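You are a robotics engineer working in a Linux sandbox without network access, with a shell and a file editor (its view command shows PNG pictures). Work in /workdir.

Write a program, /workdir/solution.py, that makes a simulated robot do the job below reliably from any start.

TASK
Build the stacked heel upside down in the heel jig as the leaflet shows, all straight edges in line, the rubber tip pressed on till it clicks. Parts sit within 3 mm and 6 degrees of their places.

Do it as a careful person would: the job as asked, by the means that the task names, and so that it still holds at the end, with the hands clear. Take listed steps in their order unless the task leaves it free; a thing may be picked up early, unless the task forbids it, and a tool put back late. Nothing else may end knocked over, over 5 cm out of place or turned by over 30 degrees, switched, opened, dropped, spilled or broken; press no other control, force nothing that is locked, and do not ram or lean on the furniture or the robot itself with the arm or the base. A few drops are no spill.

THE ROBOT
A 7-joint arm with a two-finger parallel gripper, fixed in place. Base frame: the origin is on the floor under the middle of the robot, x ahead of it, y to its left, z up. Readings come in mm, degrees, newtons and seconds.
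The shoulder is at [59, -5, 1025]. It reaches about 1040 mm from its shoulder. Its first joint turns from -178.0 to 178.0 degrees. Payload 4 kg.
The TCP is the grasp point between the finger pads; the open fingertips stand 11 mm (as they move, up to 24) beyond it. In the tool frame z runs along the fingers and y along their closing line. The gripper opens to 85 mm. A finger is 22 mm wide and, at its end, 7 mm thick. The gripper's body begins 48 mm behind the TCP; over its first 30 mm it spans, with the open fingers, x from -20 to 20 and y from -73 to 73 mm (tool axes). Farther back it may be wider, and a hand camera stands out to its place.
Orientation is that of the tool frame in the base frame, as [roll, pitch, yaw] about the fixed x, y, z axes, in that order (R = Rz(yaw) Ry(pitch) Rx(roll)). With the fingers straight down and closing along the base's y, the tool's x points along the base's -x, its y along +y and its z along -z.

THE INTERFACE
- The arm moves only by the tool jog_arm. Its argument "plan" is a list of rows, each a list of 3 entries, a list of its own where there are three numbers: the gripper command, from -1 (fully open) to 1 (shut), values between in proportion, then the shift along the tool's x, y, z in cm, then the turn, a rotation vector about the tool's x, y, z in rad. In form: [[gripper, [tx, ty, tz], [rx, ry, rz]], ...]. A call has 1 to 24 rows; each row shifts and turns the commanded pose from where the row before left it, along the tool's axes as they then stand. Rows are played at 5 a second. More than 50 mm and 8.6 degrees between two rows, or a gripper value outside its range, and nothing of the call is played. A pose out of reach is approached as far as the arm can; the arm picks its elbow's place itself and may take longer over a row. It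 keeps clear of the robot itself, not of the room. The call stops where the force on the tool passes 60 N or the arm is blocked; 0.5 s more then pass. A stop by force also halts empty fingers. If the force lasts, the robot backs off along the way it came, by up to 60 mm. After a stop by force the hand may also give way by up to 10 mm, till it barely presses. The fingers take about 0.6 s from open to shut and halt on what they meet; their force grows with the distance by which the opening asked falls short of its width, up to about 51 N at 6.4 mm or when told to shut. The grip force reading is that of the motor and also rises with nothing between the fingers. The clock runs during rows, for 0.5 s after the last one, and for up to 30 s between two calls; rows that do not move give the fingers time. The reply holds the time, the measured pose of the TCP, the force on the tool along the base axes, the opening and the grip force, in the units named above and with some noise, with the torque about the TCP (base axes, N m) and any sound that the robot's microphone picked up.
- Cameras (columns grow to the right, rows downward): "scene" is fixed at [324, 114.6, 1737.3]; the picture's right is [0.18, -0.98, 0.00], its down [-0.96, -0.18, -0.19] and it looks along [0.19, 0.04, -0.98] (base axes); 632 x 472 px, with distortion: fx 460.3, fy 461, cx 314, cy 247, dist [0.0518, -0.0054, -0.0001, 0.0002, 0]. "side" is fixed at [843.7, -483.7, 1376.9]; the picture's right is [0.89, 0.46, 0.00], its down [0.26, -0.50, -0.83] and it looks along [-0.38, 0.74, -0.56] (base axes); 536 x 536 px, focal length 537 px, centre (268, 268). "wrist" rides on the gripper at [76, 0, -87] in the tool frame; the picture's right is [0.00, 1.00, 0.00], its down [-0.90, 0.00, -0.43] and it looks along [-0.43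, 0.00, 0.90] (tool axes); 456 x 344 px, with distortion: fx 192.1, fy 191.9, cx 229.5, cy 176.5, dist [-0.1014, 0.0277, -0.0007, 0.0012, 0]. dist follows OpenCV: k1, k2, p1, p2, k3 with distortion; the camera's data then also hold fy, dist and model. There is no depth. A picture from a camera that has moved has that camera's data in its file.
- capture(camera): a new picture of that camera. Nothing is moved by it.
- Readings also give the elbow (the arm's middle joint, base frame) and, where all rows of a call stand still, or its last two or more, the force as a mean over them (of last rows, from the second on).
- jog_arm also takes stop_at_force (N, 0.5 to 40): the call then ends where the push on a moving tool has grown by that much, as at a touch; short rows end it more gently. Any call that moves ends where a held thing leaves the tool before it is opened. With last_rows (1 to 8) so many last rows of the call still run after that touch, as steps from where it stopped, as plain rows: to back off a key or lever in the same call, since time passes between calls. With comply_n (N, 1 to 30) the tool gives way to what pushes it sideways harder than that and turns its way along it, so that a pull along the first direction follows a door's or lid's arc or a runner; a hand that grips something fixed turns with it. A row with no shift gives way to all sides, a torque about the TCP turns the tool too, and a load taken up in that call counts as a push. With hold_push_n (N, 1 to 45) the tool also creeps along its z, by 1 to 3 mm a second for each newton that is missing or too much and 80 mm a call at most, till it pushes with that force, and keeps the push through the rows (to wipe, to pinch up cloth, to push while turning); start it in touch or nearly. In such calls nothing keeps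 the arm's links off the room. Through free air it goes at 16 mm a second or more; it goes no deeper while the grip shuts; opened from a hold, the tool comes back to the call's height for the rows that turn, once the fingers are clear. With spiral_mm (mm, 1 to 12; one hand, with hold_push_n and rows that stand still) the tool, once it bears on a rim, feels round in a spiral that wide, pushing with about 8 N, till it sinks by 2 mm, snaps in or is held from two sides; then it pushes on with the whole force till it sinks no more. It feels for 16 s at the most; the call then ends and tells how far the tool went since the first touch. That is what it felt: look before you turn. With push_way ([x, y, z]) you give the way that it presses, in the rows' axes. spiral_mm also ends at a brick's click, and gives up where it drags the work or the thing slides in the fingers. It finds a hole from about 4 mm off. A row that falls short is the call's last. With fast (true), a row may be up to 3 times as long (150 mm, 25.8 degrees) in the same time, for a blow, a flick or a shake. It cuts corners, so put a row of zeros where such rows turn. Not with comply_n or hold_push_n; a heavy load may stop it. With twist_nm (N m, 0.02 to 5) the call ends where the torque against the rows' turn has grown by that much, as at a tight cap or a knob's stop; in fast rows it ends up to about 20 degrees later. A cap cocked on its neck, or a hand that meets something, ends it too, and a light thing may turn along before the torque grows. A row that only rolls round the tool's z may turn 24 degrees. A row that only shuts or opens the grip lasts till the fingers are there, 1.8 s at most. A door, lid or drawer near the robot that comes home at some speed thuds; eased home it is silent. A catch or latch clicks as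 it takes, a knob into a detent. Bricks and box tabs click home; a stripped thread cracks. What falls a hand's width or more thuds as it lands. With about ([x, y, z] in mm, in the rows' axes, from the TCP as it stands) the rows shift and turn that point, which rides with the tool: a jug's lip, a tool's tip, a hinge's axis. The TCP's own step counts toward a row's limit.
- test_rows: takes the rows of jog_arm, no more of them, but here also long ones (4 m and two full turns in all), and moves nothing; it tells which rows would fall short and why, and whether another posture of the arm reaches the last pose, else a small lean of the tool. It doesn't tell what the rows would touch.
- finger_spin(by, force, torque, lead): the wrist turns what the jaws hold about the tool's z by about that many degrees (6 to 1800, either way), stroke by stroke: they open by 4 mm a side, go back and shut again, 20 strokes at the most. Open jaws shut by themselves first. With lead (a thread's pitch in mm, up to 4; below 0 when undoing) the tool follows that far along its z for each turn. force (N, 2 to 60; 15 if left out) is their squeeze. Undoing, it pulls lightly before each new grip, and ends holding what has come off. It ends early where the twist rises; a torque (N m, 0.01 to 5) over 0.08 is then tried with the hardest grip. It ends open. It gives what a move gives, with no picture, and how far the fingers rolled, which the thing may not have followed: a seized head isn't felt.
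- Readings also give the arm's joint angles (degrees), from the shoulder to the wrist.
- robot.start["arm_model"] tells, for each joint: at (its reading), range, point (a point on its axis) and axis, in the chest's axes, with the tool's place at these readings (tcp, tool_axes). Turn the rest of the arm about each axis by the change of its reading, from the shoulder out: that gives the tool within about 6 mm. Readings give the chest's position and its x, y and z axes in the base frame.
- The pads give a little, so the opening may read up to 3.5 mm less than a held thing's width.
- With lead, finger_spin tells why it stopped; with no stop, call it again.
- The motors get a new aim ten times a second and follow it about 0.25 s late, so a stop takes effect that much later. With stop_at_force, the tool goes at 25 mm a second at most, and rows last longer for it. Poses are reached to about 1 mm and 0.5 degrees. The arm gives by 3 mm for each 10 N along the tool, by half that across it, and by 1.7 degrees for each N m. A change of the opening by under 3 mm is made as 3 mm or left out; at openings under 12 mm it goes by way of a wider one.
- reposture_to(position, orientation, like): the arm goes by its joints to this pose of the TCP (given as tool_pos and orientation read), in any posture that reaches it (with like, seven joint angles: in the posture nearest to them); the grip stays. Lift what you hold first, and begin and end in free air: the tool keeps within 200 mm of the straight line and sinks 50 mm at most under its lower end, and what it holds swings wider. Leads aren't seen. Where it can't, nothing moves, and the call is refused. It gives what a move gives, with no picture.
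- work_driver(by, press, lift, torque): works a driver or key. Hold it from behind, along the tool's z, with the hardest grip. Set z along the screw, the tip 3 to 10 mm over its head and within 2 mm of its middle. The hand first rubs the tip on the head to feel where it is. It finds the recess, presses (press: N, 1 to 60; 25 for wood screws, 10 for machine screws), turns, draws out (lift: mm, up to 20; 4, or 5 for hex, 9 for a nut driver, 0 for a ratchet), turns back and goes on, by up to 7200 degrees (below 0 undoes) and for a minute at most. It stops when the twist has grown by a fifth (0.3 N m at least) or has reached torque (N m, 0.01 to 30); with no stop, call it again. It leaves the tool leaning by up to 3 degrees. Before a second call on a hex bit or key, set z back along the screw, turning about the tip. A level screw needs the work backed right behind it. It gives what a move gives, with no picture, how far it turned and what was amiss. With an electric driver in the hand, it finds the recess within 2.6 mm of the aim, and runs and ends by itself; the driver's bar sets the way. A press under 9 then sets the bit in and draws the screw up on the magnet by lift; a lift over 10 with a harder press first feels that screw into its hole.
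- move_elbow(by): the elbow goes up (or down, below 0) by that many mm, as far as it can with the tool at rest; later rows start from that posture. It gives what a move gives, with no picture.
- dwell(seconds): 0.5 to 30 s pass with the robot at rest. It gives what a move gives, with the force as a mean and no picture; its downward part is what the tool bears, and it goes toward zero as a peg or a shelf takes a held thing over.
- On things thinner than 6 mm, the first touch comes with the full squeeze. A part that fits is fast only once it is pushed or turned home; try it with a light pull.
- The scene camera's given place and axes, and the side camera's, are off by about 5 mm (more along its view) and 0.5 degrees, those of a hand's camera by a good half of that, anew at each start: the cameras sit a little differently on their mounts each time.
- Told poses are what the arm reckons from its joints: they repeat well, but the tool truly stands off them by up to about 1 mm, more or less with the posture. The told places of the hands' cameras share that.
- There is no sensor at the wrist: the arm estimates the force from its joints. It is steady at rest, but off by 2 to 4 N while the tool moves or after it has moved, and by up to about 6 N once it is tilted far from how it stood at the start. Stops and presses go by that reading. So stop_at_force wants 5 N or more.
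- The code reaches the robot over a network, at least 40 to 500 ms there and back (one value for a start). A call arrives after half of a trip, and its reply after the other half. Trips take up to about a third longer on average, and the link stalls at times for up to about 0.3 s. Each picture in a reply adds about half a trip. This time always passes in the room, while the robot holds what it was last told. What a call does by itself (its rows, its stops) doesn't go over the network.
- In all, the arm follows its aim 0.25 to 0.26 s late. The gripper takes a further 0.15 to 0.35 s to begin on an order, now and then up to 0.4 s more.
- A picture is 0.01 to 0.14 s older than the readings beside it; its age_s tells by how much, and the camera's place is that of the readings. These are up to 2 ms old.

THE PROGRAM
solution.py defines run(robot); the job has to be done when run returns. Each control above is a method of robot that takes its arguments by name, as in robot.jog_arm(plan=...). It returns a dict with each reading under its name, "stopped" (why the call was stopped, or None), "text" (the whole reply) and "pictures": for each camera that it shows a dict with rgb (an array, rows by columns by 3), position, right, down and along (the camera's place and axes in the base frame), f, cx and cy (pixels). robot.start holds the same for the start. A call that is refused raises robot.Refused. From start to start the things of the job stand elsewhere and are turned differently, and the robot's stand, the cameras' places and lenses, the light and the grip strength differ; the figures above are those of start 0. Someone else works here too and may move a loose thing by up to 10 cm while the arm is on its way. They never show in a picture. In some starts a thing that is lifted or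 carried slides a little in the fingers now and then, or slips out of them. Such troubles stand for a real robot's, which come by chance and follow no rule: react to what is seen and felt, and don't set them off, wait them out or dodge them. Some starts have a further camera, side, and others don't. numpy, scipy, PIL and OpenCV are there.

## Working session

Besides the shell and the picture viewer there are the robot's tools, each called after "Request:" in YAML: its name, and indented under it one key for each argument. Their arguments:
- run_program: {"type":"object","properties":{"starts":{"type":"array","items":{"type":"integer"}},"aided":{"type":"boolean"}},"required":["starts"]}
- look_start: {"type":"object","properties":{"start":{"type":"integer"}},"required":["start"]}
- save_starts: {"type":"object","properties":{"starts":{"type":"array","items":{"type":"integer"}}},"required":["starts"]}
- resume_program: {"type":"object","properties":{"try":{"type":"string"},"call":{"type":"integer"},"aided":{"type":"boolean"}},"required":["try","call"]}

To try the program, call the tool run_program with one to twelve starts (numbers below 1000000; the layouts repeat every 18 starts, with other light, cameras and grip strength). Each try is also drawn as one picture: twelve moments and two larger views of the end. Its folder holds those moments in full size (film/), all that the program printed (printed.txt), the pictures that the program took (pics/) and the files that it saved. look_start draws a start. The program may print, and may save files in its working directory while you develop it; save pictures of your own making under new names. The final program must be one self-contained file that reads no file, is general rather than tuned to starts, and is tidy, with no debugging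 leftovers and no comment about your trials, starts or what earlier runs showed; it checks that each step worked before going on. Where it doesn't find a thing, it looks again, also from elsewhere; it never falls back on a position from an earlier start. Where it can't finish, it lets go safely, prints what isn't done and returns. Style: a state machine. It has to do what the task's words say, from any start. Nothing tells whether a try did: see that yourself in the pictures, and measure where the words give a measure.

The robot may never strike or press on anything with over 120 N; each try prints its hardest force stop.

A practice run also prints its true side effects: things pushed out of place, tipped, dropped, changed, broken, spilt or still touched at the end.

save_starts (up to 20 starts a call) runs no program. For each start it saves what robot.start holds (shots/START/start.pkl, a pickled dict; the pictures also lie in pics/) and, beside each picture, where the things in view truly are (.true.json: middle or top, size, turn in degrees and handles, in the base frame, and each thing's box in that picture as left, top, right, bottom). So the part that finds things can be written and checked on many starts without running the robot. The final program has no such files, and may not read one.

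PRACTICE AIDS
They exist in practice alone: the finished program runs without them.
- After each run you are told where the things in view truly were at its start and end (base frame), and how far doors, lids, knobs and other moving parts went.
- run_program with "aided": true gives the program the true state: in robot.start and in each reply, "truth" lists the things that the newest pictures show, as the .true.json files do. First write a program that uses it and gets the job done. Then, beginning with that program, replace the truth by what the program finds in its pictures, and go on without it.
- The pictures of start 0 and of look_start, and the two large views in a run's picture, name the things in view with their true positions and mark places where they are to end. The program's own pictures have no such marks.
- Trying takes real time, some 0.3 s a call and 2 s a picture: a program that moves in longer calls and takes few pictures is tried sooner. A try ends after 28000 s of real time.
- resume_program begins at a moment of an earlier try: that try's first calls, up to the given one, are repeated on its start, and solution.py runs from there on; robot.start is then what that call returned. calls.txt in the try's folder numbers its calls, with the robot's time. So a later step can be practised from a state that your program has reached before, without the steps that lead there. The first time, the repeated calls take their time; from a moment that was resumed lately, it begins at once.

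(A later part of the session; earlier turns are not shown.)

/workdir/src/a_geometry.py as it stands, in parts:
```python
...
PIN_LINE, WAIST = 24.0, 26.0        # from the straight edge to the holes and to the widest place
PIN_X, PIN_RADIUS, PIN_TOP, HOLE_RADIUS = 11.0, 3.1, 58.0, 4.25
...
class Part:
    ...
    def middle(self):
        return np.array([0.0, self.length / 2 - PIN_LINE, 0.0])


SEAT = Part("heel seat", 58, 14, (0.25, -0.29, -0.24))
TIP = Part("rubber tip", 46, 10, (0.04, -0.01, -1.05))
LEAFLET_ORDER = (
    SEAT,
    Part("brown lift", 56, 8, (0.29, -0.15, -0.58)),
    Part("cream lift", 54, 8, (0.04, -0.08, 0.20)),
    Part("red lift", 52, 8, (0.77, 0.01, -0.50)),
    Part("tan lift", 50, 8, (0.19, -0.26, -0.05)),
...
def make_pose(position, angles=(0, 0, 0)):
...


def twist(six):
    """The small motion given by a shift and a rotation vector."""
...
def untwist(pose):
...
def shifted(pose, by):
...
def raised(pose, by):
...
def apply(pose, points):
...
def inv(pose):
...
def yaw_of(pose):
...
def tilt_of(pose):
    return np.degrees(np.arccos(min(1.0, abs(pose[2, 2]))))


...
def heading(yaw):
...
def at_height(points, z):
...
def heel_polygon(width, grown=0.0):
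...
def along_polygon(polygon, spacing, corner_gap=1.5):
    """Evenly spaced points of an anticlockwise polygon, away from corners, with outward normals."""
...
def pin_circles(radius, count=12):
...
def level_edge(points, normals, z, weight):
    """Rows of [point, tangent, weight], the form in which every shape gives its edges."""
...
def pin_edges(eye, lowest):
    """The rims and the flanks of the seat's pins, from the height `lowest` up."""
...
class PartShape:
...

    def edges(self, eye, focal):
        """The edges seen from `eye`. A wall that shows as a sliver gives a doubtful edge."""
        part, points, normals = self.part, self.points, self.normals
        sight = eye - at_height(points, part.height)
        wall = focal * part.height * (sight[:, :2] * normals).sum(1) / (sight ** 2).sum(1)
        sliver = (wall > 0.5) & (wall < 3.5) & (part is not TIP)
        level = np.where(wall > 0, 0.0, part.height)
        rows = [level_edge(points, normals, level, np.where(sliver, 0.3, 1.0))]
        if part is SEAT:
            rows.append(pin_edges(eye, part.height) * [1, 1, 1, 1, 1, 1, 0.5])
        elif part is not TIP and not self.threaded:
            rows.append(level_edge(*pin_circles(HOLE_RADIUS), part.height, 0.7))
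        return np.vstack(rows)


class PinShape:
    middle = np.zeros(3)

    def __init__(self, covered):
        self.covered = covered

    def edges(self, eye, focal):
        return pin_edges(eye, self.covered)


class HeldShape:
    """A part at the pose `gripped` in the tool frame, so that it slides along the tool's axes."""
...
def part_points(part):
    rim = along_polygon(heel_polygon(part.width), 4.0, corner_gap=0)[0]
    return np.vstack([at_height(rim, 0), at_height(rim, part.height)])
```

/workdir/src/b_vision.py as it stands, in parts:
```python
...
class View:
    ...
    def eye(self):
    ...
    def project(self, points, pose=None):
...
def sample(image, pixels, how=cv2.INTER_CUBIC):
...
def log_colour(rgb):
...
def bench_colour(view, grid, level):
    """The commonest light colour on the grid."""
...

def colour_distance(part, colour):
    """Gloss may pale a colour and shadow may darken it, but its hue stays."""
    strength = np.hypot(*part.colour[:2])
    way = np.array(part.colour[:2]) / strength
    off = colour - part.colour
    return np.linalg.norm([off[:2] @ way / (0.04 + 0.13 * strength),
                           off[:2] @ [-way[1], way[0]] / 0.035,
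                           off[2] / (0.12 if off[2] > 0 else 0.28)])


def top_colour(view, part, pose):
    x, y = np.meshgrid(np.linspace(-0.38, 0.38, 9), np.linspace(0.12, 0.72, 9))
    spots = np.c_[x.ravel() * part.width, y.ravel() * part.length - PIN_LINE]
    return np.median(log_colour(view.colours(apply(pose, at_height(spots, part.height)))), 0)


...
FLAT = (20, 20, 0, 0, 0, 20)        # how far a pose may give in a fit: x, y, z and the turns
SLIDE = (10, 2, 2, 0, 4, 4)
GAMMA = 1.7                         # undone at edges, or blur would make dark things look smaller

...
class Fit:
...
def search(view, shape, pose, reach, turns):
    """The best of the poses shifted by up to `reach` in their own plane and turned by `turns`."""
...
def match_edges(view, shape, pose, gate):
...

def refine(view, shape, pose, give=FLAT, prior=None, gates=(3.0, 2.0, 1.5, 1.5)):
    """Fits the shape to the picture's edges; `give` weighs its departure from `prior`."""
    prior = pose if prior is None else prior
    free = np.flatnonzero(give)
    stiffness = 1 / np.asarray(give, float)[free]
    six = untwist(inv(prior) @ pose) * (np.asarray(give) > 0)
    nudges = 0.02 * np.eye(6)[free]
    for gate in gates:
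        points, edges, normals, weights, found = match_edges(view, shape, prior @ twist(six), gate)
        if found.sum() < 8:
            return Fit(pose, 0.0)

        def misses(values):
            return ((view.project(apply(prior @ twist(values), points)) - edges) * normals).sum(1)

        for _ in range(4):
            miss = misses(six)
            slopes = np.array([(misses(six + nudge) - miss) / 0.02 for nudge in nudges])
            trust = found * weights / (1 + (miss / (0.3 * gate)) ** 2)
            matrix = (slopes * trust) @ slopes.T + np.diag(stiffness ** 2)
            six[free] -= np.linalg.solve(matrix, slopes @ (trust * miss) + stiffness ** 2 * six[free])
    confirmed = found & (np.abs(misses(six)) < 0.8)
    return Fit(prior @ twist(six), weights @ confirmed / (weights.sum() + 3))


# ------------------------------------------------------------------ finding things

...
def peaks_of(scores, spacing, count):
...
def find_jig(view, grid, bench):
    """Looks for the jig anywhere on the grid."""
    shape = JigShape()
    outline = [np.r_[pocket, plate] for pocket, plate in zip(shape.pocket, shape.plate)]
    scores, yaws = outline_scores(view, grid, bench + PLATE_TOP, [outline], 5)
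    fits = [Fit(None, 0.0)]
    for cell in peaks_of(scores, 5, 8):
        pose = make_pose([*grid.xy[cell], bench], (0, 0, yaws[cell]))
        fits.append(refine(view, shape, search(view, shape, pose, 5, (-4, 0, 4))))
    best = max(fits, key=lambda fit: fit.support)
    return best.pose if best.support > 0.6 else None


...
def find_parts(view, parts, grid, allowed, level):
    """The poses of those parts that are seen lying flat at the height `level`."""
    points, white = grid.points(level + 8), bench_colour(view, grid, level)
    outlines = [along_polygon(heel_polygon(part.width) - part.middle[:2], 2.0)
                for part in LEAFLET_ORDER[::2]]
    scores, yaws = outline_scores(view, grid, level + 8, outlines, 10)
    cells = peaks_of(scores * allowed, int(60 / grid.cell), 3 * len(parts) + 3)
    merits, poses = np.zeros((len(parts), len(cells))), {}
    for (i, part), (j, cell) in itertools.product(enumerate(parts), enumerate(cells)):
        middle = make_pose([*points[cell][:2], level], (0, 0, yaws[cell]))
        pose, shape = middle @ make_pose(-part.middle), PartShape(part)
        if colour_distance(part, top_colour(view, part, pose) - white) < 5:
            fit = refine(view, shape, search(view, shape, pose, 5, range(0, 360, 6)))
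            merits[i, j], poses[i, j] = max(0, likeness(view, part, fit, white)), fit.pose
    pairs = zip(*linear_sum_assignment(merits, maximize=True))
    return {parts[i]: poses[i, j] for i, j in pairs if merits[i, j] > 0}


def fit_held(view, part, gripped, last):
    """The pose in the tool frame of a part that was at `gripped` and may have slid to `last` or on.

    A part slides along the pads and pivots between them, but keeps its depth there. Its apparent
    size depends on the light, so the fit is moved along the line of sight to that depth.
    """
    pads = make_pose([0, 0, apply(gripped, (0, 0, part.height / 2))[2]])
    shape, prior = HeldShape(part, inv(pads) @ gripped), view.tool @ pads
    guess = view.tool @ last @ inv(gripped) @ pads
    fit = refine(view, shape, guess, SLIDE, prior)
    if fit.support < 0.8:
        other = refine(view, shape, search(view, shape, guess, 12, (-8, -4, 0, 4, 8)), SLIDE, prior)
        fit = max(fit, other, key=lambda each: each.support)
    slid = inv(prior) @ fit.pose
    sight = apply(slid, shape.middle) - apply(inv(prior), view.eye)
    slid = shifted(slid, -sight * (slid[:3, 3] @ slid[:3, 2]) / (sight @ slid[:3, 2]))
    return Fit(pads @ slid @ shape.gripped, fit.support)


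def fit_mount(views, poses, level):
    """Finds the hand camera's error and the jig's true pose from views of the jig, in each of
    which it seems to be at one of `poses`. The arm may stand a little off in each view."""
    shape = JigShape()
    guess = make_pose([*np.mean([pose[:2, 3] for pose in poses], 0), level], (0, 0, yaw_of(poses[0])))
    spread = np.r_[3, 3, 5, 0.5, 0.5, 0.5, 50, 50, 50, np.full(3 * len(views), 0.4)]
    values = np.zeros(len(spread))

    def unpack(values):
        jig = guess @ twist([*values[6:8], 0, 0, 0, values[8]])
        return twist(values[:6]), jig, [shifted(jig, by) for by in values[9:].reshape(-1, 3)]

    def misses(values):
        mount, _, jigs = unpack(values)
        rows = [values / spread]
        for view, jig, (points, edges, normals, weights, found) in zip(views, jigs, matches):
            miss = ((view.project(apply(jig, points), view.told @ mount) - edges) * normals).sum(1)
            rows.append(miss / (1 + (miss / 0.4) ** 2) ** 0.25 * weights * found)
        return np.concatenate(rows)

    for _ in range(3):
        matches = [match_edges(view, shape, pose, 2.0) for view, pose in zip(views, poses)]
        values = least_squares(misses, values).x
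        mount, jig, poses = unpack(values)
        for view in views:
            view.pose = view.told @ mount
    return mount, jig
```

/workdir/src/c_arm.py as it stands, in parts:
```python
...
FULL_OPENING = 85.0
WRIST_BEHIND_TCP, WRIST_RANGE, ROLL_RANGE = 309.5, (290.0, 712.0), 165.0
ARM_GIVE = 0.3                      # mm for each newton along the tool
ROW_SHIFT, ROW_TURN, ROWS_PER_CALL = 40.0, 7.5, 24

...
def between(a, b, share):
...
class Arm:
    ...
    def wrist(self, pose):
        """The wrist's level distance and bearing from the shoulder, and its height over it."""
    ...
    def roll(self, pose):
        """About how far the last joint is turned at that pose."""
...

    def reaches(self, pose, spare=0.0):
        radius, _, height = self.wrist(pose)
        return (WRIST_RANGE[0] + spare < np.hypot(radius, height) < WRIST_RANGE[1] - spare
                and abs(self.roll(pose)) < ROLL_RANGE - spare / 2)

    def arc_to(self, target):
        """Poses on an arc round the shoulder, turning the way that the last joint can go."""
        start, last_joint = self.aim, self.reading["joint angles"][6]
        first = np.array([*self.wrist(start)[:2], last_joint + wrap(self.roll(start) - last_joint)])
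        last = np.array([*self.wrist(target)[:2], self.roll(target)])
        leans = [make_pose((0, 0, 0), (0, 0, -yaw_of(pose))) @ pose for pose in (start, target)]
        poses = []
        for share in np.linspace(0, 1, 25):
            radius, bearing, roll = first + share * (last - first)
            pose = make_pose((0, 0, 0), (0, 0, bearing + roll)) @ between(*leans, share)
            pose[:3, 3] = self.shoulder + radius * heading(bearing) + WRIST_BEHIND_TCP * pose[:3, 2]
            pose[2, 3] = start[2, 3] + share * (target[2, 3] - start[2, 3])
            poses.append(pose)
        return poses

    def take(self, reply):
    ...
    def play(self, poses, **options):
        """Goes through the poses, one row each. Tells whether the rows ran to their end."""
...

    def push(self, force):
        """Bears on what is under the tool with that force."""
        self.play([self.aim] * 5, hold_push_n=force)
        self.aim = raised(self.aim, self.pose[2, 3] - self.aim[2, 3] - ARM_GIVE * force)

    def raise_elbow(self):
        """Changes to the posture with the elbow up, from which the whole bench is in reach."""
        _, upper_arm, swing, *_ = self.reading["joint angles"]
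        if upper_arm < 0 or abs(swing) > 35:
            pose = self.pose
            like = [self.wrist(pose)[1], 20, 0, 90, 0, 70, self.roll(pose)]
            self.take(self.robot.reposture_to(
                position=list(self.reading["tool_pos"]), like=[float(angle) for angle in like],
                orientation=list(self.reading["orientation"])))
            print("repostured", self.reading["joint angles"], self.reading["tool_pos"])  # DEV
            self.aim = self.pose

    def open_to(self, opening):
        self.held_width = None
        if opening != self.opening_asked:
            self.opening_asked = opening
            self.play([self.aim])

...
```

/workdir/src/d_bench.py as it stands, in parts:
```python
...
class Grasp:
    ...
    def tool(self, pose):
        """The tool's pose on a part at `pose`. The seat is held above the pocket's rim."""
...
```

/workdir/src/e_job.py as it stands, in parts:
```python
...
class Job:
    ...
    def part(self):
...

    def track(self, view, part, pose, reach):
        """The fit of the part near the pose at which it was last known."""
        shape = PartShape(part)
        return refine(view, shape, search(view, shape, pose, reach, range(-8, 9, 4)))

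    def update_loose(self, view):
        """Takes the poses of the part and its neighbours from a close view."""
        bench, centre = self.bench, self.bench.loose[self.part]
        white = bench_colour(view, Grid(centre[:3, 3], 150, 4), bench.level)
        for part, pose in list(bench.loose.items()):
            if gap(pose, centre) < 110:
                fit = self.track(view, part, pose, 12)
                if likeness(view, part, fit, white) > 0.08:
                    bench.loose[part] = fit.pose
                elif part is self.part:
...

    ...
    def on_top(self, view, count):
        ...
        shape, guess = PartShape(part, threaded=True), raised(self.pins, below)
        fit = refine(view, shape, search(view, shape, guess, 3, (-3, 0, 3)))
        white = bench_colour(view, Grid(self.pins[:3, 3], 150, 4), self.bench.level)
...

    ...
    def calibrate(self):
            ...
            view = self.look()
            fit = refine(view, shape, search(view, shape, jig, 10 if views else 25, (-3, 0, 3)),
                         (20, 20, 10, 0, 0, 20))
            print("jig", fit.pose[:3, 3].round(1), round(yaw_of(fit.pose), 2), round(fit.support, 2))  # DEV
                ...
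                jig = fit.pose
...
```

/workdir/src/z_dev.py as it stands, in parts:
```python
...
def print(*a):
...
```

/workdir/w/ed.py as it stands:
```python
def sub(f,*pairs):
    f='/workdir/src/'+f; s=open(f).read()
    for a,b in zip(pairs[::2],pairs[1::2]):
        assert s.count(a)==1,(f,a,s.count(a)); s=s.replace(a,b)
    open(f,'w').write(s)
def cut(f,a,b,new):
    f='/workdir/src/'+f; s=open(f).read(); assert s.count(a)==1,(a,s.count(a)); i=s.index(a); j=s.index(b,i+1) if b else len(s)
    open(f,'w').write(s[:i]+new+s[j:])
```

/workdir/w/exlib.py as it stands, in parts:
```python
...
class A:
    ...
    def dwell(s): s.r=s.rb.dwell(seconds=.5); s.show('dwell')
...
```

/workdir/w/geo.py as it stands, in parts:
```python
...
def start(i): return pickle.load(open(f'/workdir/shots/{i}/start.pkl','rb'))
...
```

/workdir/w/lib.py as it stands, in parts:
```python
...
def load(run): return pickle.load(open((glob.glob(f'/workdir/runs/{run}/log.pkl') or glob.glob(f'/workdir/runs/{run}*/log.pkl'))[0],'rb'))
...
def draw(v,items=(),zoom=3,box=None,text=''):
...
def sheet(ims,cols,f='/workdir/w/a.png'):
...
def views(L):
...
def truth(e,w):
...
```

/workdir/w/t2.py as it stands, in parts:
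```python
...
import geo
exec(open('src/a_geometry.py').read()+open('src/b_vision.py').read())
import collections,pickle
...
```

```bash
cd /workdir && sed -n 9,52p runs/016_start6/dev.txt | cut -c1-140; python - <<'EOF'
exec(open('/workdir/w/lib.py').read())
L=load('016_start6');V=views(L)
ims=[]
for i in (14,15,16,24):
    e=L[i]; v=V(i); t=truth(e,58); h=L[i+1]['held'] if L[i+1]['held'] is not None else e['held']; p=v.tool@h
    print(i,e['tag'],t['centre'],t['tilt'],t['yaw'],apply(p,SEAT.middle+[0,0,29]),tilt_of(p),yaw_of(p))
    ims.append(draw(v,[(PartShape(SEAT),p)],3,(150,120,310,320),str(i)))
sheet(ims,4)
EOF
```

```text
[58 p7] mount [ 1.36 -0.93 -7.77 -0.09  0.19  0.18] [509.56 254.43 739.56] -44.78
[65 p8] grasp 0 0 12 True
[71 p8] ground True 0.17
[74 p9] pre [-0.45 -0.1  -0.06 -0.1  -0.1   0.24]
[78 p10] shut 60.0 60.0 [ 0.04 -0.16  0.    0.    0.    0.1 ] 0.81
[80 p10]    ! {'stopped in row 8': 'the held thing left the tool; the commanded pose is now the measured one'} [444.6, 211.8, 809.3] 7.2 [16
[82 p10] PLACE: the part slipped out of the fingers.
[107 p12] grasp 0 0 12 True
[114 p12] ground True 0.01
[116 p13] pre [-0.    1.06  0.11  0.1  -0.1   0.99]
[121 p14] shut 60.0 60.0 [-0.12  0.47  0.    0.    0.    0.49] 0.75
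[129 p15] held [ 6.1   0.02  0.   -0.    0.14 -0.19] 0.8
[129 p15] jig [-0.17  0.04  0.    0.    0.   -0.03] 0.81
[133 p16] held [ 6.24 -0.19  0.   -0.    0.12 -0.08] 0.79
[133 p16] line [ 0.49  0.49  0.11  0.05 -0.12 -0.14]
[138 p16] entry [0. 0.] False [ 0.14 -0.05  3.29 -0.01 -0.42  0.38] [-0.9, 2.0, 4.5]
[141 p17] held [ 6.19 -0.2   0.01 -0.    0.1   0.05] 0.82
[141 p17] line [ 0.55 -0.12 -0.14 -0.14  0.2   0.02]
[146 p17] entry [0. 0.] True [-0.05  0.12  3.55  0.19 -0.25  0.01] [-0.3, -0.4, 0.1]
[150 p18] held [ 6.15  0.04  0.01  0.    0.1  -0.35] 0.77
[150 p18] jig [-0.05  0.09  0.    0.    0.   -0.03] 0.83
[154 p19] held [ 6.27  0.01  0.01  0.    0.05 -0.39] 0.78
[154 p19] line [ 0.51  0.75  0.41  0.15 -0.04  0.15]
[158 p19] entry [0. 0.] True [-0.34 -0.2   3.85  0.09 -0.09  0.18] [0.8, 0.1, -0.9]
[163 p20] held [ 6.28 -0.2   0.02  0.   -0.03 -0.18] 0.8
[163 p20] line [ 0.47 -0.26  0.22  0.03 -0.13 -0.09]
[168 p20] entry [0. 0.] True [-0.03  0.42  3.37 -0.01 -0.18 -0.12] [0.2, -1.8, 0.3]
[172 p21] held [ 6.17 -0.05  0.01  0.    0.03 -0.17] 0.76
[172 p21] jig [-0.07  0.06  0.    0.    0.   -0.03] 0.85
[176 p22] held [ 6.31 -0.14  0.03  0.   -0.07 -0.38] 0.82
[176 p22] line [ 0.71  0.23  0.14 -0.03 -0.09 -0.29]
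[180 p22] entry [-0.  -0.9] True [-0.33 -0.84  3.57 -0.11 -0.13  0.18] [-0.2, -2.0, 2.9]
[184 p23] held [ 6.39  0.18  0.04  0.   -0.21 -0.94] 0.77
[184 p23] line [ 1.21  0.33 -0.15 -0.01 -0.22 -0.34]
[186 p24] held [ 6.28 -0.02  0.03  0.   -0.1  -0.31] 0.77
[186 p24] line [-0.4   0.55 -0.39  0.34  0.23  0.28]
[191 p24] entry [0.9 0. ] True [ 0.75 -0.23  3.45 -0.11  0.05  0.24] [-0.6, -1.9, 1.7]
[196 p25] held [ 6.34 -0.17  0.04  0.   -0.18 -0.07] 0.78
[196 p25] line [0.08 0.27 0.5  0.23 0.04 0.12]
[201 p25] entry [0.  0.9] True [-0.12  1.09  3.46  0.09 -0.23  0.09] [-1.2, 0.8, 0.8]
[206 p26] held [ 9.49 -0.08  0.12  0.01 -0.57 -0.92] 0.79
[206 p26] line [ 3.74  0.34  0.05  0.08 -0.55 -0.74]
[209 p27] held [ 9.55 -0.07  0.12  0.01 -0.58 -0.82] 0.8
[209 p27] line [ 0.94  0.16  0.1  -0.4   0.03 -0.12]
14 pick [431.0, 190.0, 769.0] 0 92.0 [431.26 188.92 768.6 ] 0.015084583799274671 92.50312709465567
15 place [476.0, 295.0, 854.0] 0 -45.0 [475.71 296.63 851.74] 0.5348960492355153 -44.60749395331237
16 line_up [515.0, 258.0, 791.0] 0 -45.0 [514.31 258.94 789.2 ] 0.7178128585469227 -44.94689963562986
24 line_up [515.0, 258.0, 791.0] 0 -44.0 [514.44 258.71 788.73] 0.8895280713496503 -44.52581157337361
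```

View /workdir/w/a.png

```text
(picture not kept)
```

```bash
cd /workdir && cat > w/t6.py <<'EOF'
exec(open('w/lib.py').read())
runs=['016_start%d'%s for s in (2,3,4,6,7,8,9)]+['015_start0','015_start1','015_start14']
def free(v,part,gripped,last):
    pads = make_pose([0, 0, apply(gripped, (0, 0, part.height / 2))[2]])
    shape, prior = HeldShape(part, inv(pads) @ gripped), v.tool @ pads
    f=refine(v,shape,v.tool@last@inv(gripped)@pads,SLIDE,prior)
    return apply(inv(prior)@f.pose,shape.middle)-shape.middle
NS={}
for run in runs:
    L=load(run); V=views(L); G={}
    for i,e in enumerate(L[:-1]):
        if e['camera']!='wrist' or e['built']>6: continue
        p=LEAFLET_ORDER[e['built']]
        if e['tag']=='pick' and L[i+1]['held'] is not None:
            v=V(i); f=refine(v,PartShape(p),v.tool@L[i+1]['held']); g=last=inv(v.tool)@f.pose if f.support>.7 else L[i+1]['held']; gi=i; z0=free(v,p,g,g)[2]
            t0=apply(inv(v.tool),truth(e,p.width)['centre'])
        if e['tag'] in('line_up','place'):
            v=V(i); f=fit_held(v,p,g,last); last=f.pose; t=truth(e,p.width); d=free(v,p,g,last)
            if t: G.setdefault((p.width,gi,round(d[0]/2.5),e['tag'][:2]),[]).append([d[0],d[2],z0,*(apply(inv(v.tool),t['centre'])-t0)[[0,2]],t['tilt']])
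    for k,a in G.items():
        if abs(np.mean(a,0)[3])>1.6: print(run,k,len(a),'free dx,dz, grip dz | true dx,dz,tilt',np.mean(a,0))
        else: NS.setdefault((k[0],k[3]),[]).append(np.mean(a,0))
for k in sorted(NS): a=np.array(NS[k]); print(k,len(a),a.mean(0)[1:3],a.std(0)[1:3],'diff sd',(a[:,1]-a[:,2]).std().round(2))
EOF
python w/t6.py
```

```text
016_start3 (54, 23, 1, 'pl') 1 free dx,dz, grip dz | true dx,dz,tilt [ 2.24  0.79  0.31  3.13 -0.2   2.  ]
016_start3 (54, 23, 1, 'li') 1 free dx,dz, grip dz | true dx,dz,tilt [ 2.12  1.12  0.31  3.21 -0.88  0.  ]
016_start4 (56, 16, 0, 'pl') 1 free dx,dz, grip dz | true dx,dz,tilt [-0.28  0.37  0.28 -2.01 -0.28  0.  ]
016_start4 (56, 16, 0, 'li') 1 free dx,dz, grip dz | true dx,dz,tilt [-0.06  0.18  0.28 -1.89  0.24  0.  ]
016_start4 (50, 34, 1, 'li') 3 free dx,dz, grip dz | true dx,dz,tilt [ 1.9   0.41  0.18  3.15 -0.44  1.33]
016_start6 (58, 14, 3, 'pl') 3 free dx,dz, grip dz | true dx,dz,tilt [ 7.08 -1.42  0.01  6.31 -1.87  0.  ]
016_start6 (58, 14, 3, 'li') 8 free dx,dz, grip dz | true dx,dz,tilt [ 7.06 -1.39  0.01  6.21 -1.67  0.  ]
016_start6 (58, 14, 4, 'li') 2 free dx,dz, grip dz | true dx,dz,tilt [10.34 -1.47  0.01  9.76 -2.05  0.  ]
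016_start9 (56, 16, 0, 'pl') 1 free dx,dz, grip dz | true dx,dz,tilt [-0.61  1.05  0.36 -2.03 -0.12  0.  ]
015_start0 (56, 19, 0, 'li') 1 free dx,dz, grip dz | true dx,dz,tilt [-0.03  0.08 -0.37 -1.91 -0.61  0.  ]
015_start1 (52, 38, 1, 'pl') 1 free dx,dz, grip dz | true dx,dz,tilt [ 3.2   0.39 -0.1   3.41 -0.21  5.  ]
015_start1 (52, 38, 2, 'li') 20 free dx,dz, grip dz | true dx,dz,tilt [ 5.49  0.06 -0.1   6.2  -1.42  3.  ]
015_start1 (52, 38, 2, 'pl') 4 free dx,dz, grip dz | true dx,dz,tilt [ 5.45  0.09 -0.1   6.18 -1.69  3.  ]
015_start1 (48, 73, 1, 'li') 14 free dx,dz, grip dz | true dx,dz,tilt [ 2.61  0.37 -0.05  3.04 -0.29  1.5 ]
015_start1 (48, 73, 1, 'pl') 2 free dx,dz, grip dz | true dx,dz,tilt [ 2.68  0.35 -0.05  2.85 -0.04  1.  ]
015_start14 (50, 55, 1, 'pl') 4 free dx,dz, grip dz | true dx,dz,tilt [ 3.33  0.22  0.33  2.59 -0.62  2.  ]
015_start14 (50, 55, 1, 'li') 9 free dx,dz, grip dz | true dx,dz,tilt [ 3.3   0.26  0.33  2.75 -0.83  1.  ]
(46, 'li') 10 [0.07 1.66] [0.34 0.7 ] diff sd 0.74
(46, 'pl') 10 [2.56 1.66] [0.44 0.7 ] diff sd 0.83
(48, 'li') 10 [0.4  0.02] [0.4  0.52] diff sd 0.22
(48, 'pl') 10 [0.38 0.02] [0.38 0.52] diff sd 0.26
(50, 'li') 8 [0.62 0.67] [0.24 0.22] diff sd 0.31
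(50, 'pl') 9 [0.6  0.62] [0.22 0.26] diff sd 0.34
(52, 'li') 9 [0.46 0.21] [0.3  0.37] diff sd 0.33
(52, 'pl') 9 [0.56 0.21] [0.33 0.37] diff sd 0.4
(54, 'li') 10 [0.51 0.55] [0.3  0.38] diff sd 0.38
(54, 'pl') 10 [0.56 0.55] [0.3  0.38] diff sd 0.41
(56, 'li') 9 [0.49 0.39] [0.35 0.19] diff sd 0.31
(56, 'pl') 8 [0.39 0.26] [0.39 0.3 ] diff sd 0.3
(58, 'li') 9 [0.29 0.08] [0.25 0.22] diff sd 0.28
(58, 'pl') 9 [0.32 0.08] [0.26 0.22] diff sd 0.29
```

```bash
cd /workdir && grep -nE " 3(7[6-9]|8[0-5])\.[0-9] s" runs/016_start2/calls.txt; cat > solution.py <<'EOF'
import numpy as np, os
def run(robot):
    print(robot.start['text'][:330], '| model' , 'arm_model' in robot.start)
    print('read:', os.path.exists('/workdir/runs/016_start2/job1.pkl'), os.getcwd())
    r = robot.jog_arm(plan=[[1,[0,0,-1.6],[0,0,0]]])
    print(r['text'][:200], r['stopped'])
    r = robot.dwell(seconds=0.5)
    print(r['text'][:200], r['stopped'])
    r = robot.dwell(seconds=1.5)
    print(r['text'][:200], r['stopped'])
EOF
```

```text
272:272 376.5 s jog_arm
273:273 378.1 s jog_arm
274:274 379.8 s jog_arm
275:275 380.6 s jog_arm
276:276 381.4 s jog_arm
277:277 382.6 s jog_arm
278:278 383.5 s jog_arm
279:279 384.9 s jog_arm
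```

Request:
resume_program:
  try: "016_start2"
  call: 274

```text
start 2: the program ran to its end; ended at 384 s after 3 calls; force stops 0; side effects: hl tip is still touched; picture: runs/017_start2/film.png
truly, at the start (base frame, mm): heel seat middle [387.0, 451.0, 769.0], turned -159.0 degrees; heel lift middle [462.0, 238.0, 744.0], turned -140.0 degrees; heel lift middle [469.0, 530.0, 744.0], turned -12.0 degrees; heel lift middle [644.0, 189.0, 744.0], turned 174.0 degrees; heel lift middle [386.0, 318.0, 744.0], turned 161.0 degrees; heel lift middle [560.0, 126.0, 744.0], turned 127.0 degrees; rubber heel tip middle [711.0, 66.0, 745.0], turned -115.0 degrees; letter t type middle [240.0, 552.0, 752.0], turned -35.0 degrees; letter s type middle [283.0, 594.0, 752.0], turned -40.0 degrees; letter r type middle [325.0, 636.0, 752.0], turned 131.0 degrees; letter a type middle [198.0, 594.0, 752.0], turned 135.0 degrees; letter u type middle [240.0, 636.0, 752.0], turned -130.0 degrees
truly, at the end (base frame, mm): heel seat middle [550.0, 366.0, 781.0], turned -45.0 degrees; heel lift middle [549.0, 366.0, 770.0], turned -45.0 degrees; heel lift middle [548.0, 365.0, 778.0], turned -45.0 degrees; heel lift middle [547.0, 364.0, 786.0], turned -45.0 degrees; heel lift middle [546.0, 364.0, 794.0], turned -45.0 degrees; heel lift middle [546.0, 362.0, 802.0], turned -46.0 degrees; rubber heel tip middle [545.0, 362.0, 811.0], turned -45.0 degrees; leaflet middle [710.0, 562.0, 873.0], turned -49.0 degrees; letter s type middle [283.0, 594.0, 752.0], turned -40.0 degrees; letter r type middle [325.0, 636.0, 752.0], turned 131.0 degrees; letter t type middle [240.0, 552.0, 752.0], turned -35.0 degrees; thumb nut middle [339.0, 707.0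, 747.0], turned -135.0 degrees; letter u type middle [240.0, 636.0, 752.0], turned -130.0 degrees; letter e type middle [283.0, 679.0, 752.0], turned 45.0 degrees; letter a type middle [198.0, 594.0, 752.0], turned 135.0 degrees
time: 379.8
tool_pos: [546.3, 362.7, 840.5]
orientation: [179.9, 0.0, 44.0]
contact_force: [-9.4, -8.5, 35.4]
mean force: [-8.99, -7.39, 32.85]
moment: [0.02, 0.63, 0.1]
opening: 0.0
grasp_force: 28.7
joint angles: [31.8, 51.6, -10.3, 65.4, 9.1, 63.9, 1.6]
elbow: [342.2, 169.0, 1287.2]
joints allow a turn about the tool's z of:  | model True
read: True /workdir/runs/017_start2
time: 380.6
tool_pos: [546.1, 362.8, 840.8]
orientation: [179.9, 0.1, 44.0]
contact_force: [-3.6, -3.1, 12.3]
moment: [0.25, 0.15, 0.1]
opening: 0.0
grasp_force: 28.8
joint angles: [31.8, 51.4, -10.3, None
time: 381.7
tool_pos: [546.1, 362.8, 840.8]
orientation: [179.9, 0.1, 44.0]
contact_force: [-3.8, -3.1, 12.3]
mean force: [-3.58, -2.94, 12.37]
moment: [0.26, 0.16, 0.1]
opening: 0.0
grasp_force: 29.2 None
time: 383.9
tool_pos: [546.1, 362.8, 840.8]
orientation: [179.9, 0.1, 44.0]
contact_force: [-3.7, -3.2, 12.3]
mean force: [-3.57, -2.98, 12.4]
moment: [0.26, 0.14, 0.1]
opening: 0.0
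grasp_force: 28.7
 None
```

```bash
cd /workdir && cat > w/x.py <<'EOF'
import re
exec(open('w/ed.py').read())
# ---- geometry
cut('a_geometry.py','''    def edges(self, eye, focal):
        """The edges seen from `eye`.''','class PinShape','''    def edges(self, eye, focal):
        """The edges seen from `eye`. A wall that shows as a sliver gives a doubtful edge."""
        part, points, normals = self.part, self.points, self.normals
        sight = eye - at_height(points, part.height)
        wall = focal * part.height * (sight[:, :2] * normals).sum(1) / (sight ** 2).sum(1)
        weights = np.where((wall > 0.5) & (wall < 3.5) & (part is not TIP), 0.3, 1.0)
        rows = []
        for z, face_shows in ((part.height, eye[2] > part.height), (0, eye[2] < 0)):
            rows.append(level_edge(points, normals, z, weights)[(wall > 0) != face_shows])
            if face_shows and part not in (SEAT, TIP) and not self.threaded:
                rows.append(level_edge(*pin_circles(HOLE_RADIUS), z, 0.7))
        if part is SEAT:
            rows.append(pin_edges(eye, part.height) * [1, 1, 1, 1, 1, 1, 0.5])
        return np.vstack(rows)


''')
sub('a_geometry.py','''        return np.array([0.0, self.length / 2 - PIN_LINE, 0.0])
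''','''        return np.array([0.0, self.length / 2 - PIN_LINE, 0.0])

    @property
    def core(self):
        return self.middle + [0, 0, self.height / 2]
''','''    return np.degrees(np.arccos(min(1.0, abs(pose[2, 2]))))
''','''    return np.degrees(np.arccos(np.clip(pose[2, 2], -1, 1)))


def turned_over(part, pose):
    return pose @ twist([0, 0, part.height, 0, 180, 0])
''','''    return np.vstack([at_height(rim, 0), at_height(rim, part.height)])
''','''    pins = [at_height(pin_circles(PIN_RADIUS, 4)[0], PIN_TOP)] if part is SEAT else []
    return np.vstack([at_height(rim, 0), at_height(rim, part.height), *pins])
''')
# ---- vision
cut('b_vision.py','def refine(view','# ------------------------------------------------------------------ finding','''def refine(views, shape, pose, give=FLAT, prior=None, gates=(3.0, 2.0, 1.5, 1.5)):
    """Fits the shape to the pictures' edges; `give` weighs its departure from `prior`."""
    prior = pose if prior is None else prior
    free = np.flatnonzero(give)
    stiffness = np.asarray(give, float)[free] ** -2
    six = untwist(inv(prior) @ pose) * (np.asarray(give) > 0)
    nudges = 0.02 * np.eye(6)[free]

    def misses(values):
        trial = prior @ twist(values)
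        return np.concatenate([((view.project(apply(trial, points)) - edges) * normals).sum(1)
                               for view, (points, edges, normals, *_) in zip(views, matches)])

    for gate in gates:
        matches = [match_edges(view, shape, prior @ twist(six), gate) for view in views]
        weights, found = (np.concatenate([match[k] for match in matches]) for k in (3, 4))
        if found.sum() < 8:
            return Fit(pose, 0.0)
        for _ in range(4):
            miss = misses(six)
            slopes = np.array([(misses(six + nudge) - miss) / 0.02 for nudge in nudges])
            trust = found * weights / (1 + (miss / (0.3 * gate)) ** 2)
            matrix = (slopes * trust) @ slopes.T + np.diag(stiffness)
            six[free] -= np.linalg.solve(matrix, slopes @ (trust * miss) + stiffness * six[free])
    confirmed = found & (np.abs(misses(six)) < 0.8)
    return Fit(prior @ twist(six), weights @ confirmed / (weights.sum() + 3))


def best_fit(fits):
    return max(fits, key=lambda fit: fit.support, default=Fit(None, 0.0))


def track(view, shape, pose, reach, turns, give=FLAT):
    """The fit of a shape that lies within `reach` of the pose."""
    return refine([view], shape, search(view, shape, pose, reach, turns), give)


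''')
cut('b_vision.py','def fit_held(','def fit_mount','''def fit_held(view, part, gripped, last):
    """The pose in the tool frame of a part that was at `gripped` and may have slid to `last` or on.

    Apparent size is a poor guide to depth. So unless the part has clearly slid, the fit is moved
    along the line of sight to the depth at which it was gripped.
    """
    pads = make_pose([0, 0, apply(gripped, part.core)[2]])
    shape, prior = HeldShape(part, inv(pads) @ gripped), view.tool @ pads
    guess = view.tool @ last @ inv(gripped) @ pads
    fit = refine([view], shape, guess, SLIDE, prior)
    if fit.support < 0.8:
        guess = search(view, shape, guess, 12, range(-8, 9, 4))
        fit = best_fit([fit, refine([view], shape, guess, SLIDE, prior)])
    slid = inv(prior) @ fit.pose
    sight = apply(slid, shape.middle) - apply(inv(prior), view.eye)
    sight /= sight @ slid[:3, 2]
    at_depth = shifted(slid, -sight * (slid[:3, 3] @ slid[:3, 2]))
    slid = at_depth if abs(at_depth[0, 3]) < 1.5 else shifted(slid, -sight * DEPTH_BIAS)
    return Fit(pads @ slid @ shape.gripped, fit.support)


def colour_chances(view, part, white):
    """For each pixel, how likely it is to show the part, in whatever light, and nothing else."""
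    colours = cv2.GaussianBlur(log_colour(view.image) - white, (0, 0), 0.8)
    odds = {each: np.exp(-colour_distance(each, colours, 2.0) ** 2 / 4) for each in LEAFLET_ORDER}
    grey = np.exp(-(colours[..., :2] ** 2).sum(2) / (4 * 0.03 ** 2)) * (colours[..., 2] > -0.7)
    others = sum(odds.values()) - odds[part]
    return np.float32(odds[part] / (odds[part] + 0.5 * others + grey + 0.03))


def attitudes():
    """Turns that cover every way in which a part with two like faces can lie."""
    turns = [(way, tilt, yaw - way) for tilt in range(0, 91, 15) for yaw in range(0, 360, 15)
             for way in np.linspace(0, 360, int(1 + 20 * np.sin(np.radians(tilt))), endpoint=False)]
    return Rotation.from_euler("ZXZ", turns, degrees=True).as_matrix()


def find_askew(views, part, grid, level, taken):
    """Looks in several views for a part that may lie at any height and slant, but not at any of
    the places `taken`. Its colour gives rough poses, and its edges decide between them."""
    whites = [bench_colour(view, grid, level) for view in views]
    chances = [colour_chances(view, part, white) for view, white in zip(views, whites)]

    def chance(points):
        return [sample(each, view.project(points), cv2.INTER_LINEAR)[..., 0]
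                for view, each in zip(views, chances)]

    def filling(turns, centres):
        """How well the colour fills the outline, and ends there, at each of these poses."""
        shown = np.mean(chance(np.einsum("nij,pj->npi", turns, rings) + centres[:, None]), 0)
        inside, outside = shown.reshape(len(turns), 2, 2, -1).transpose(1, 0, 2, 3)
        return inside.mean((1, 2)) - outside.min(1).mean(1)

    rim, normals = along_polygon(heel_polygon(part.width), 8.0)
    rings = np.vstack([at_height(rim + by * normals, z) - part.core
                       for by in (-3, 4) for z in (0, part.height)])
    layers = np.array([grid.points(level + z) for z in range(4, 90, 4)])
    volume = np.array([np.prod(chance(layer), 0) ** 0.5 for layer in layers])
    for view, place in itertools.product(views, taken):
        volume *= np.linalg.norm(layers - place, axis=3) > 6
    volume = ndimage.gaussian_filter(volume, (1, 12 / grid.cell, 12 / grid.cell), mode="nearest")
    nudges, turns, fits = np.array(list(itertools.product((-6, -3, 0, 3, 6), repeat=3))), attitudes(), []
    for cell in peaks_of(volume.max(0), int(30 / grid.cell), 3):
        centre = layers[(volume[(slice(None), *cell)].argmax(), *cell)]
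        rough = []
        for turn in turns[np.argsort(-filling(turns, np.tile(centre, (len(turns), 1))))[:60]]:
            scores = filling(np.tile(turn, (len(nudges), 1, 1)), centre + nudges * [1, 1, 2])
            pose = make_pose(centre + nudges[scores.argmax()] * [1, 1, 2] - turn @ part.core)
            pose[:3, :3] = turn
            rough.append((scores.max(), pose))
        for score, pose in sorted(rough, key=lambda each: -each[0])[:16]:
            for start in (pose, turned_over(part, pose))[:1 + (part is SEAT)] if score > 0.15 else ():
                fit = refine(views, PartShape(part), start, ANYHOW, gates=(6, 5, 4, 3, 2, 1.5))
                core = apply(fit.pose, part.core)
                if (all(np.linalg.norm(core - place) > 6 for place in taken)
                        and apply(fit.pose, part_points(part))[:, 2].min() > level - 4
                        and filling(fit.pose[None, :3, :3], core[None])[0] > 0.2):
                    fits.append(fit)
    return best_fit(fits)


''')
sub('b_vision.py','''    for view, place in itertools.product(views, taken):
        volume *= np.linalg.norm(layers - place, axis=3) > 6
''','',
'''GAMMA = 1.7 ''','''ANYHOW = (20, 20, 20, 20, 20, 20)
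DEPTH_BIAS = 0.5                    # a held part looks this much farther off than it is
GAMMA = 1.7 ''')
cut('b_vision.py','def colour_distance(','def top_colour','''def colour_distance(part, colour, shading=1.0):
    """Gloss may pale a colour and shadow may darken it, but its hue stays."""
    strength = np.hypot(*part.colour[:2])
    way = np.array(part.colour[:2]) / strength
    hue, light = colour[..., :2] - part.colour[:2], colour[..., 2] - part.colour[2]
    return np.linalg.norm([hue @ way / (0.04 + 0.13 * strength), hue @ [-way[1], way[0]] / 0.035,
                           light / np.where(light > 0, 0.12, 0.28) / shading], axis=0)


''')
sub('b_vision.py','''    fits = [Fit(None, 0.0)]
    for cell in peaks_of(scores, 5, 8):
        pose = make_pose([*grid.xy[cell], bench], (0, 0, yaws[cell]))
        fits.append(refine(view, shape, search(view, shape, pose, 5, (-4, 0, 4))))
    best = max(fits, key=lambda fit: fit.support)
''','''    poses = [make_pose([*grid.xy[cell], bench], (0, 0, yaws[cell]))
             for cell in peaks_of(scores, 5, 8)]
    best = best_fit(track(view, shape, pose, 5, (-4, 0, 4)) for pose in poses)
''','refine(view, shape, search(view, shape, pose, 5, range(0, 360, 6)))','track(view, shape, pose, 5, range(0, 360, 6))')
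# ---- arm
cut('c_arm.py','    def reaches(self','    def arc_to','''    def reaches(self, pose, spare=0.0):
        """Whether the arm gets there with its elbow up."""
        radius, bearing, height = self.wrist(pose)
        span = np.hypot(radius, height)
        if not WRIST_RANGE[0] + spare < span < WRIST_RANGE[1] - spare:
            return False
        slope = np.arctan2(height, radius) - np.arccos(
            (span ** 2 + FOREARM ** 2 - UPPER_ARM ** 2) / (2 * span * FOREARM))
        forearm = np.cos(slope) * heading(bearing) + [0, 0, np.sin(slope)]
        return (forearm @ pose[:3, 2] > np.cos(np.radians(BEND_RANGE))
                and abs(self.roll(pose)) < ROLL_RANGE - spare / 2)

''')
cut('c_arm.py','    def push(self','    def raise_elbow','''    def feel_toward(self, target):
        """Goes slowly to the target, unless the hand touches something on the way."""
        start, rows = self.aim, int(np.linalg.norm(target[:3, 3] - self.aim[:3, 3]) / 3) + 1
        self.play([between(start, target, (row + 1) / rows) for row in range(rows)], stop_at_force=6)

    def push(self, force):
        """Bears on what is under the tool with that force."""
        self.play([self.aim] * 6, hold_push_n=force)

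    def ease_off(self):
        """Ends a push, so that the arm does not spring on when the fingers let go."""
        self.push(5)
        self.aim = raised(self.aim, self.pose[2, 3] - self.aim[2, 3] - 2)

''')
sub('c_arm.py','''WRIST_BEHIND_TCP, WRIST_RANGE, ROLL_RANGE = 309.5, (290.0, 712.0), 165.0
ARM_GIVE = 0.3                      # mm for each newton along the tool
''','''UPPER_ARM, FOREARM, WRIST_BEHIND_TCP = 421.0, 314.5, 309.5
WRIST_RANGE, BEND_RANGE, ROLL_RANGE = (290.0, 712.0), 110.0, 165.0
''')
cut('c_arm.py','    def raise_elbow','    def open_to','''    def raise_elbow(self):
        """Changes to the posture with the elbow up, from which the whole bench is in reach."""
        _, upper_arm, swing, *_ = self.reading["joint angles"]
        if upper_arm < 0 or abs(swing) > 45:
            pose = self.pose
            like = [self.wrist(pose)[1], 20, 0, 90, 0, 70, self.roll(pose)]
            try:
                self.take(self.robot.reposture_to(
                    position=list(self.reading["tool_pos"]), like=[float(angle) for angle in like],
                    orientation=list(self.reading["orientation"])))
            except self.robot.Refused:
                self.take(self.robot.move_elbow(by=300))
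            print("repostured", self.reading["joint angles"], self.reading["tool_pos"])  # DEV
            self.aim = self.pose

''')
s=open('src/e_job.py').read()
s=s.replace('refine(view, shape, search(view, shape, guess, 3, (-3, 0, 3)))','track(view, shape, guess, 3, (-3, 0, 3))')
s=s.replace('''refine(view, shape, search(view, shape, jig, 10 if views else 25, (-3, 0, 3)),
                         (20, 20, 10, 0, 0, 20))''','track(view, shape, jig, 10 if views else 25, (-3, 0, 3), (20, 20, 10, 0, 0, 20))')
s=re.sub(r'self\.track\((view|self\.look\(\)), part, pose, (\d+)\)',r'track(\1, PartShape(part), pose, \2, range(-8, 9, 4))',s)
s=s.replace('refine(view,','refine([view],')
open('src/e_job.py','w').write(s)
cut('e_job.py','    def track(self','    def update_loose','')
EOF
python w/x.py && ./build.sh && python - <<'EOF'
import pickle,numpy as np
m=pickle.load(open('/workdir/shots/0/start.pkl','rb'))['arm_model']; p=np.array(m['point']); print(np.linalg.norm(p[3]-p[1]),np.linalg.norm(p[5]-p[3]))
EOF
grep -n "tilt_of" src/*.py; grep -h -B2 "SURVEY: it found" runs/016_start10/dev.txt | head -3; python - <<'EOF'
exec(open('/workdir/w/lib.py').read())
L=load('016_start10'); print([e['state']['joint angles'] for e in L[-3:]])
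EOF
```

```text
1567 solution.py
420.79988117869044 314.3691460687578
src/a_geometry.py:107:def tilt_of(pose):
[103 p14] top [ 0.56  3.2  -1.7 ] 0.43 [ 0.29 -0.35 -0.4 ] 1.0 heel seat
[103 p14] SEARCH: the heel seat is not in sight.
[110 p14] SURVEY: it found no way there; nothing moved.
[[37.9, 53.9, 3.5, 68.9, -3.6, 58.0, -78.9], [-18.4, 15.0, 32.2, 95.0, -8.2, 72.5, -70.6], [46.1, 59.3, 22.0, 48.8, -19.5, 74.7, -152.0]]
```

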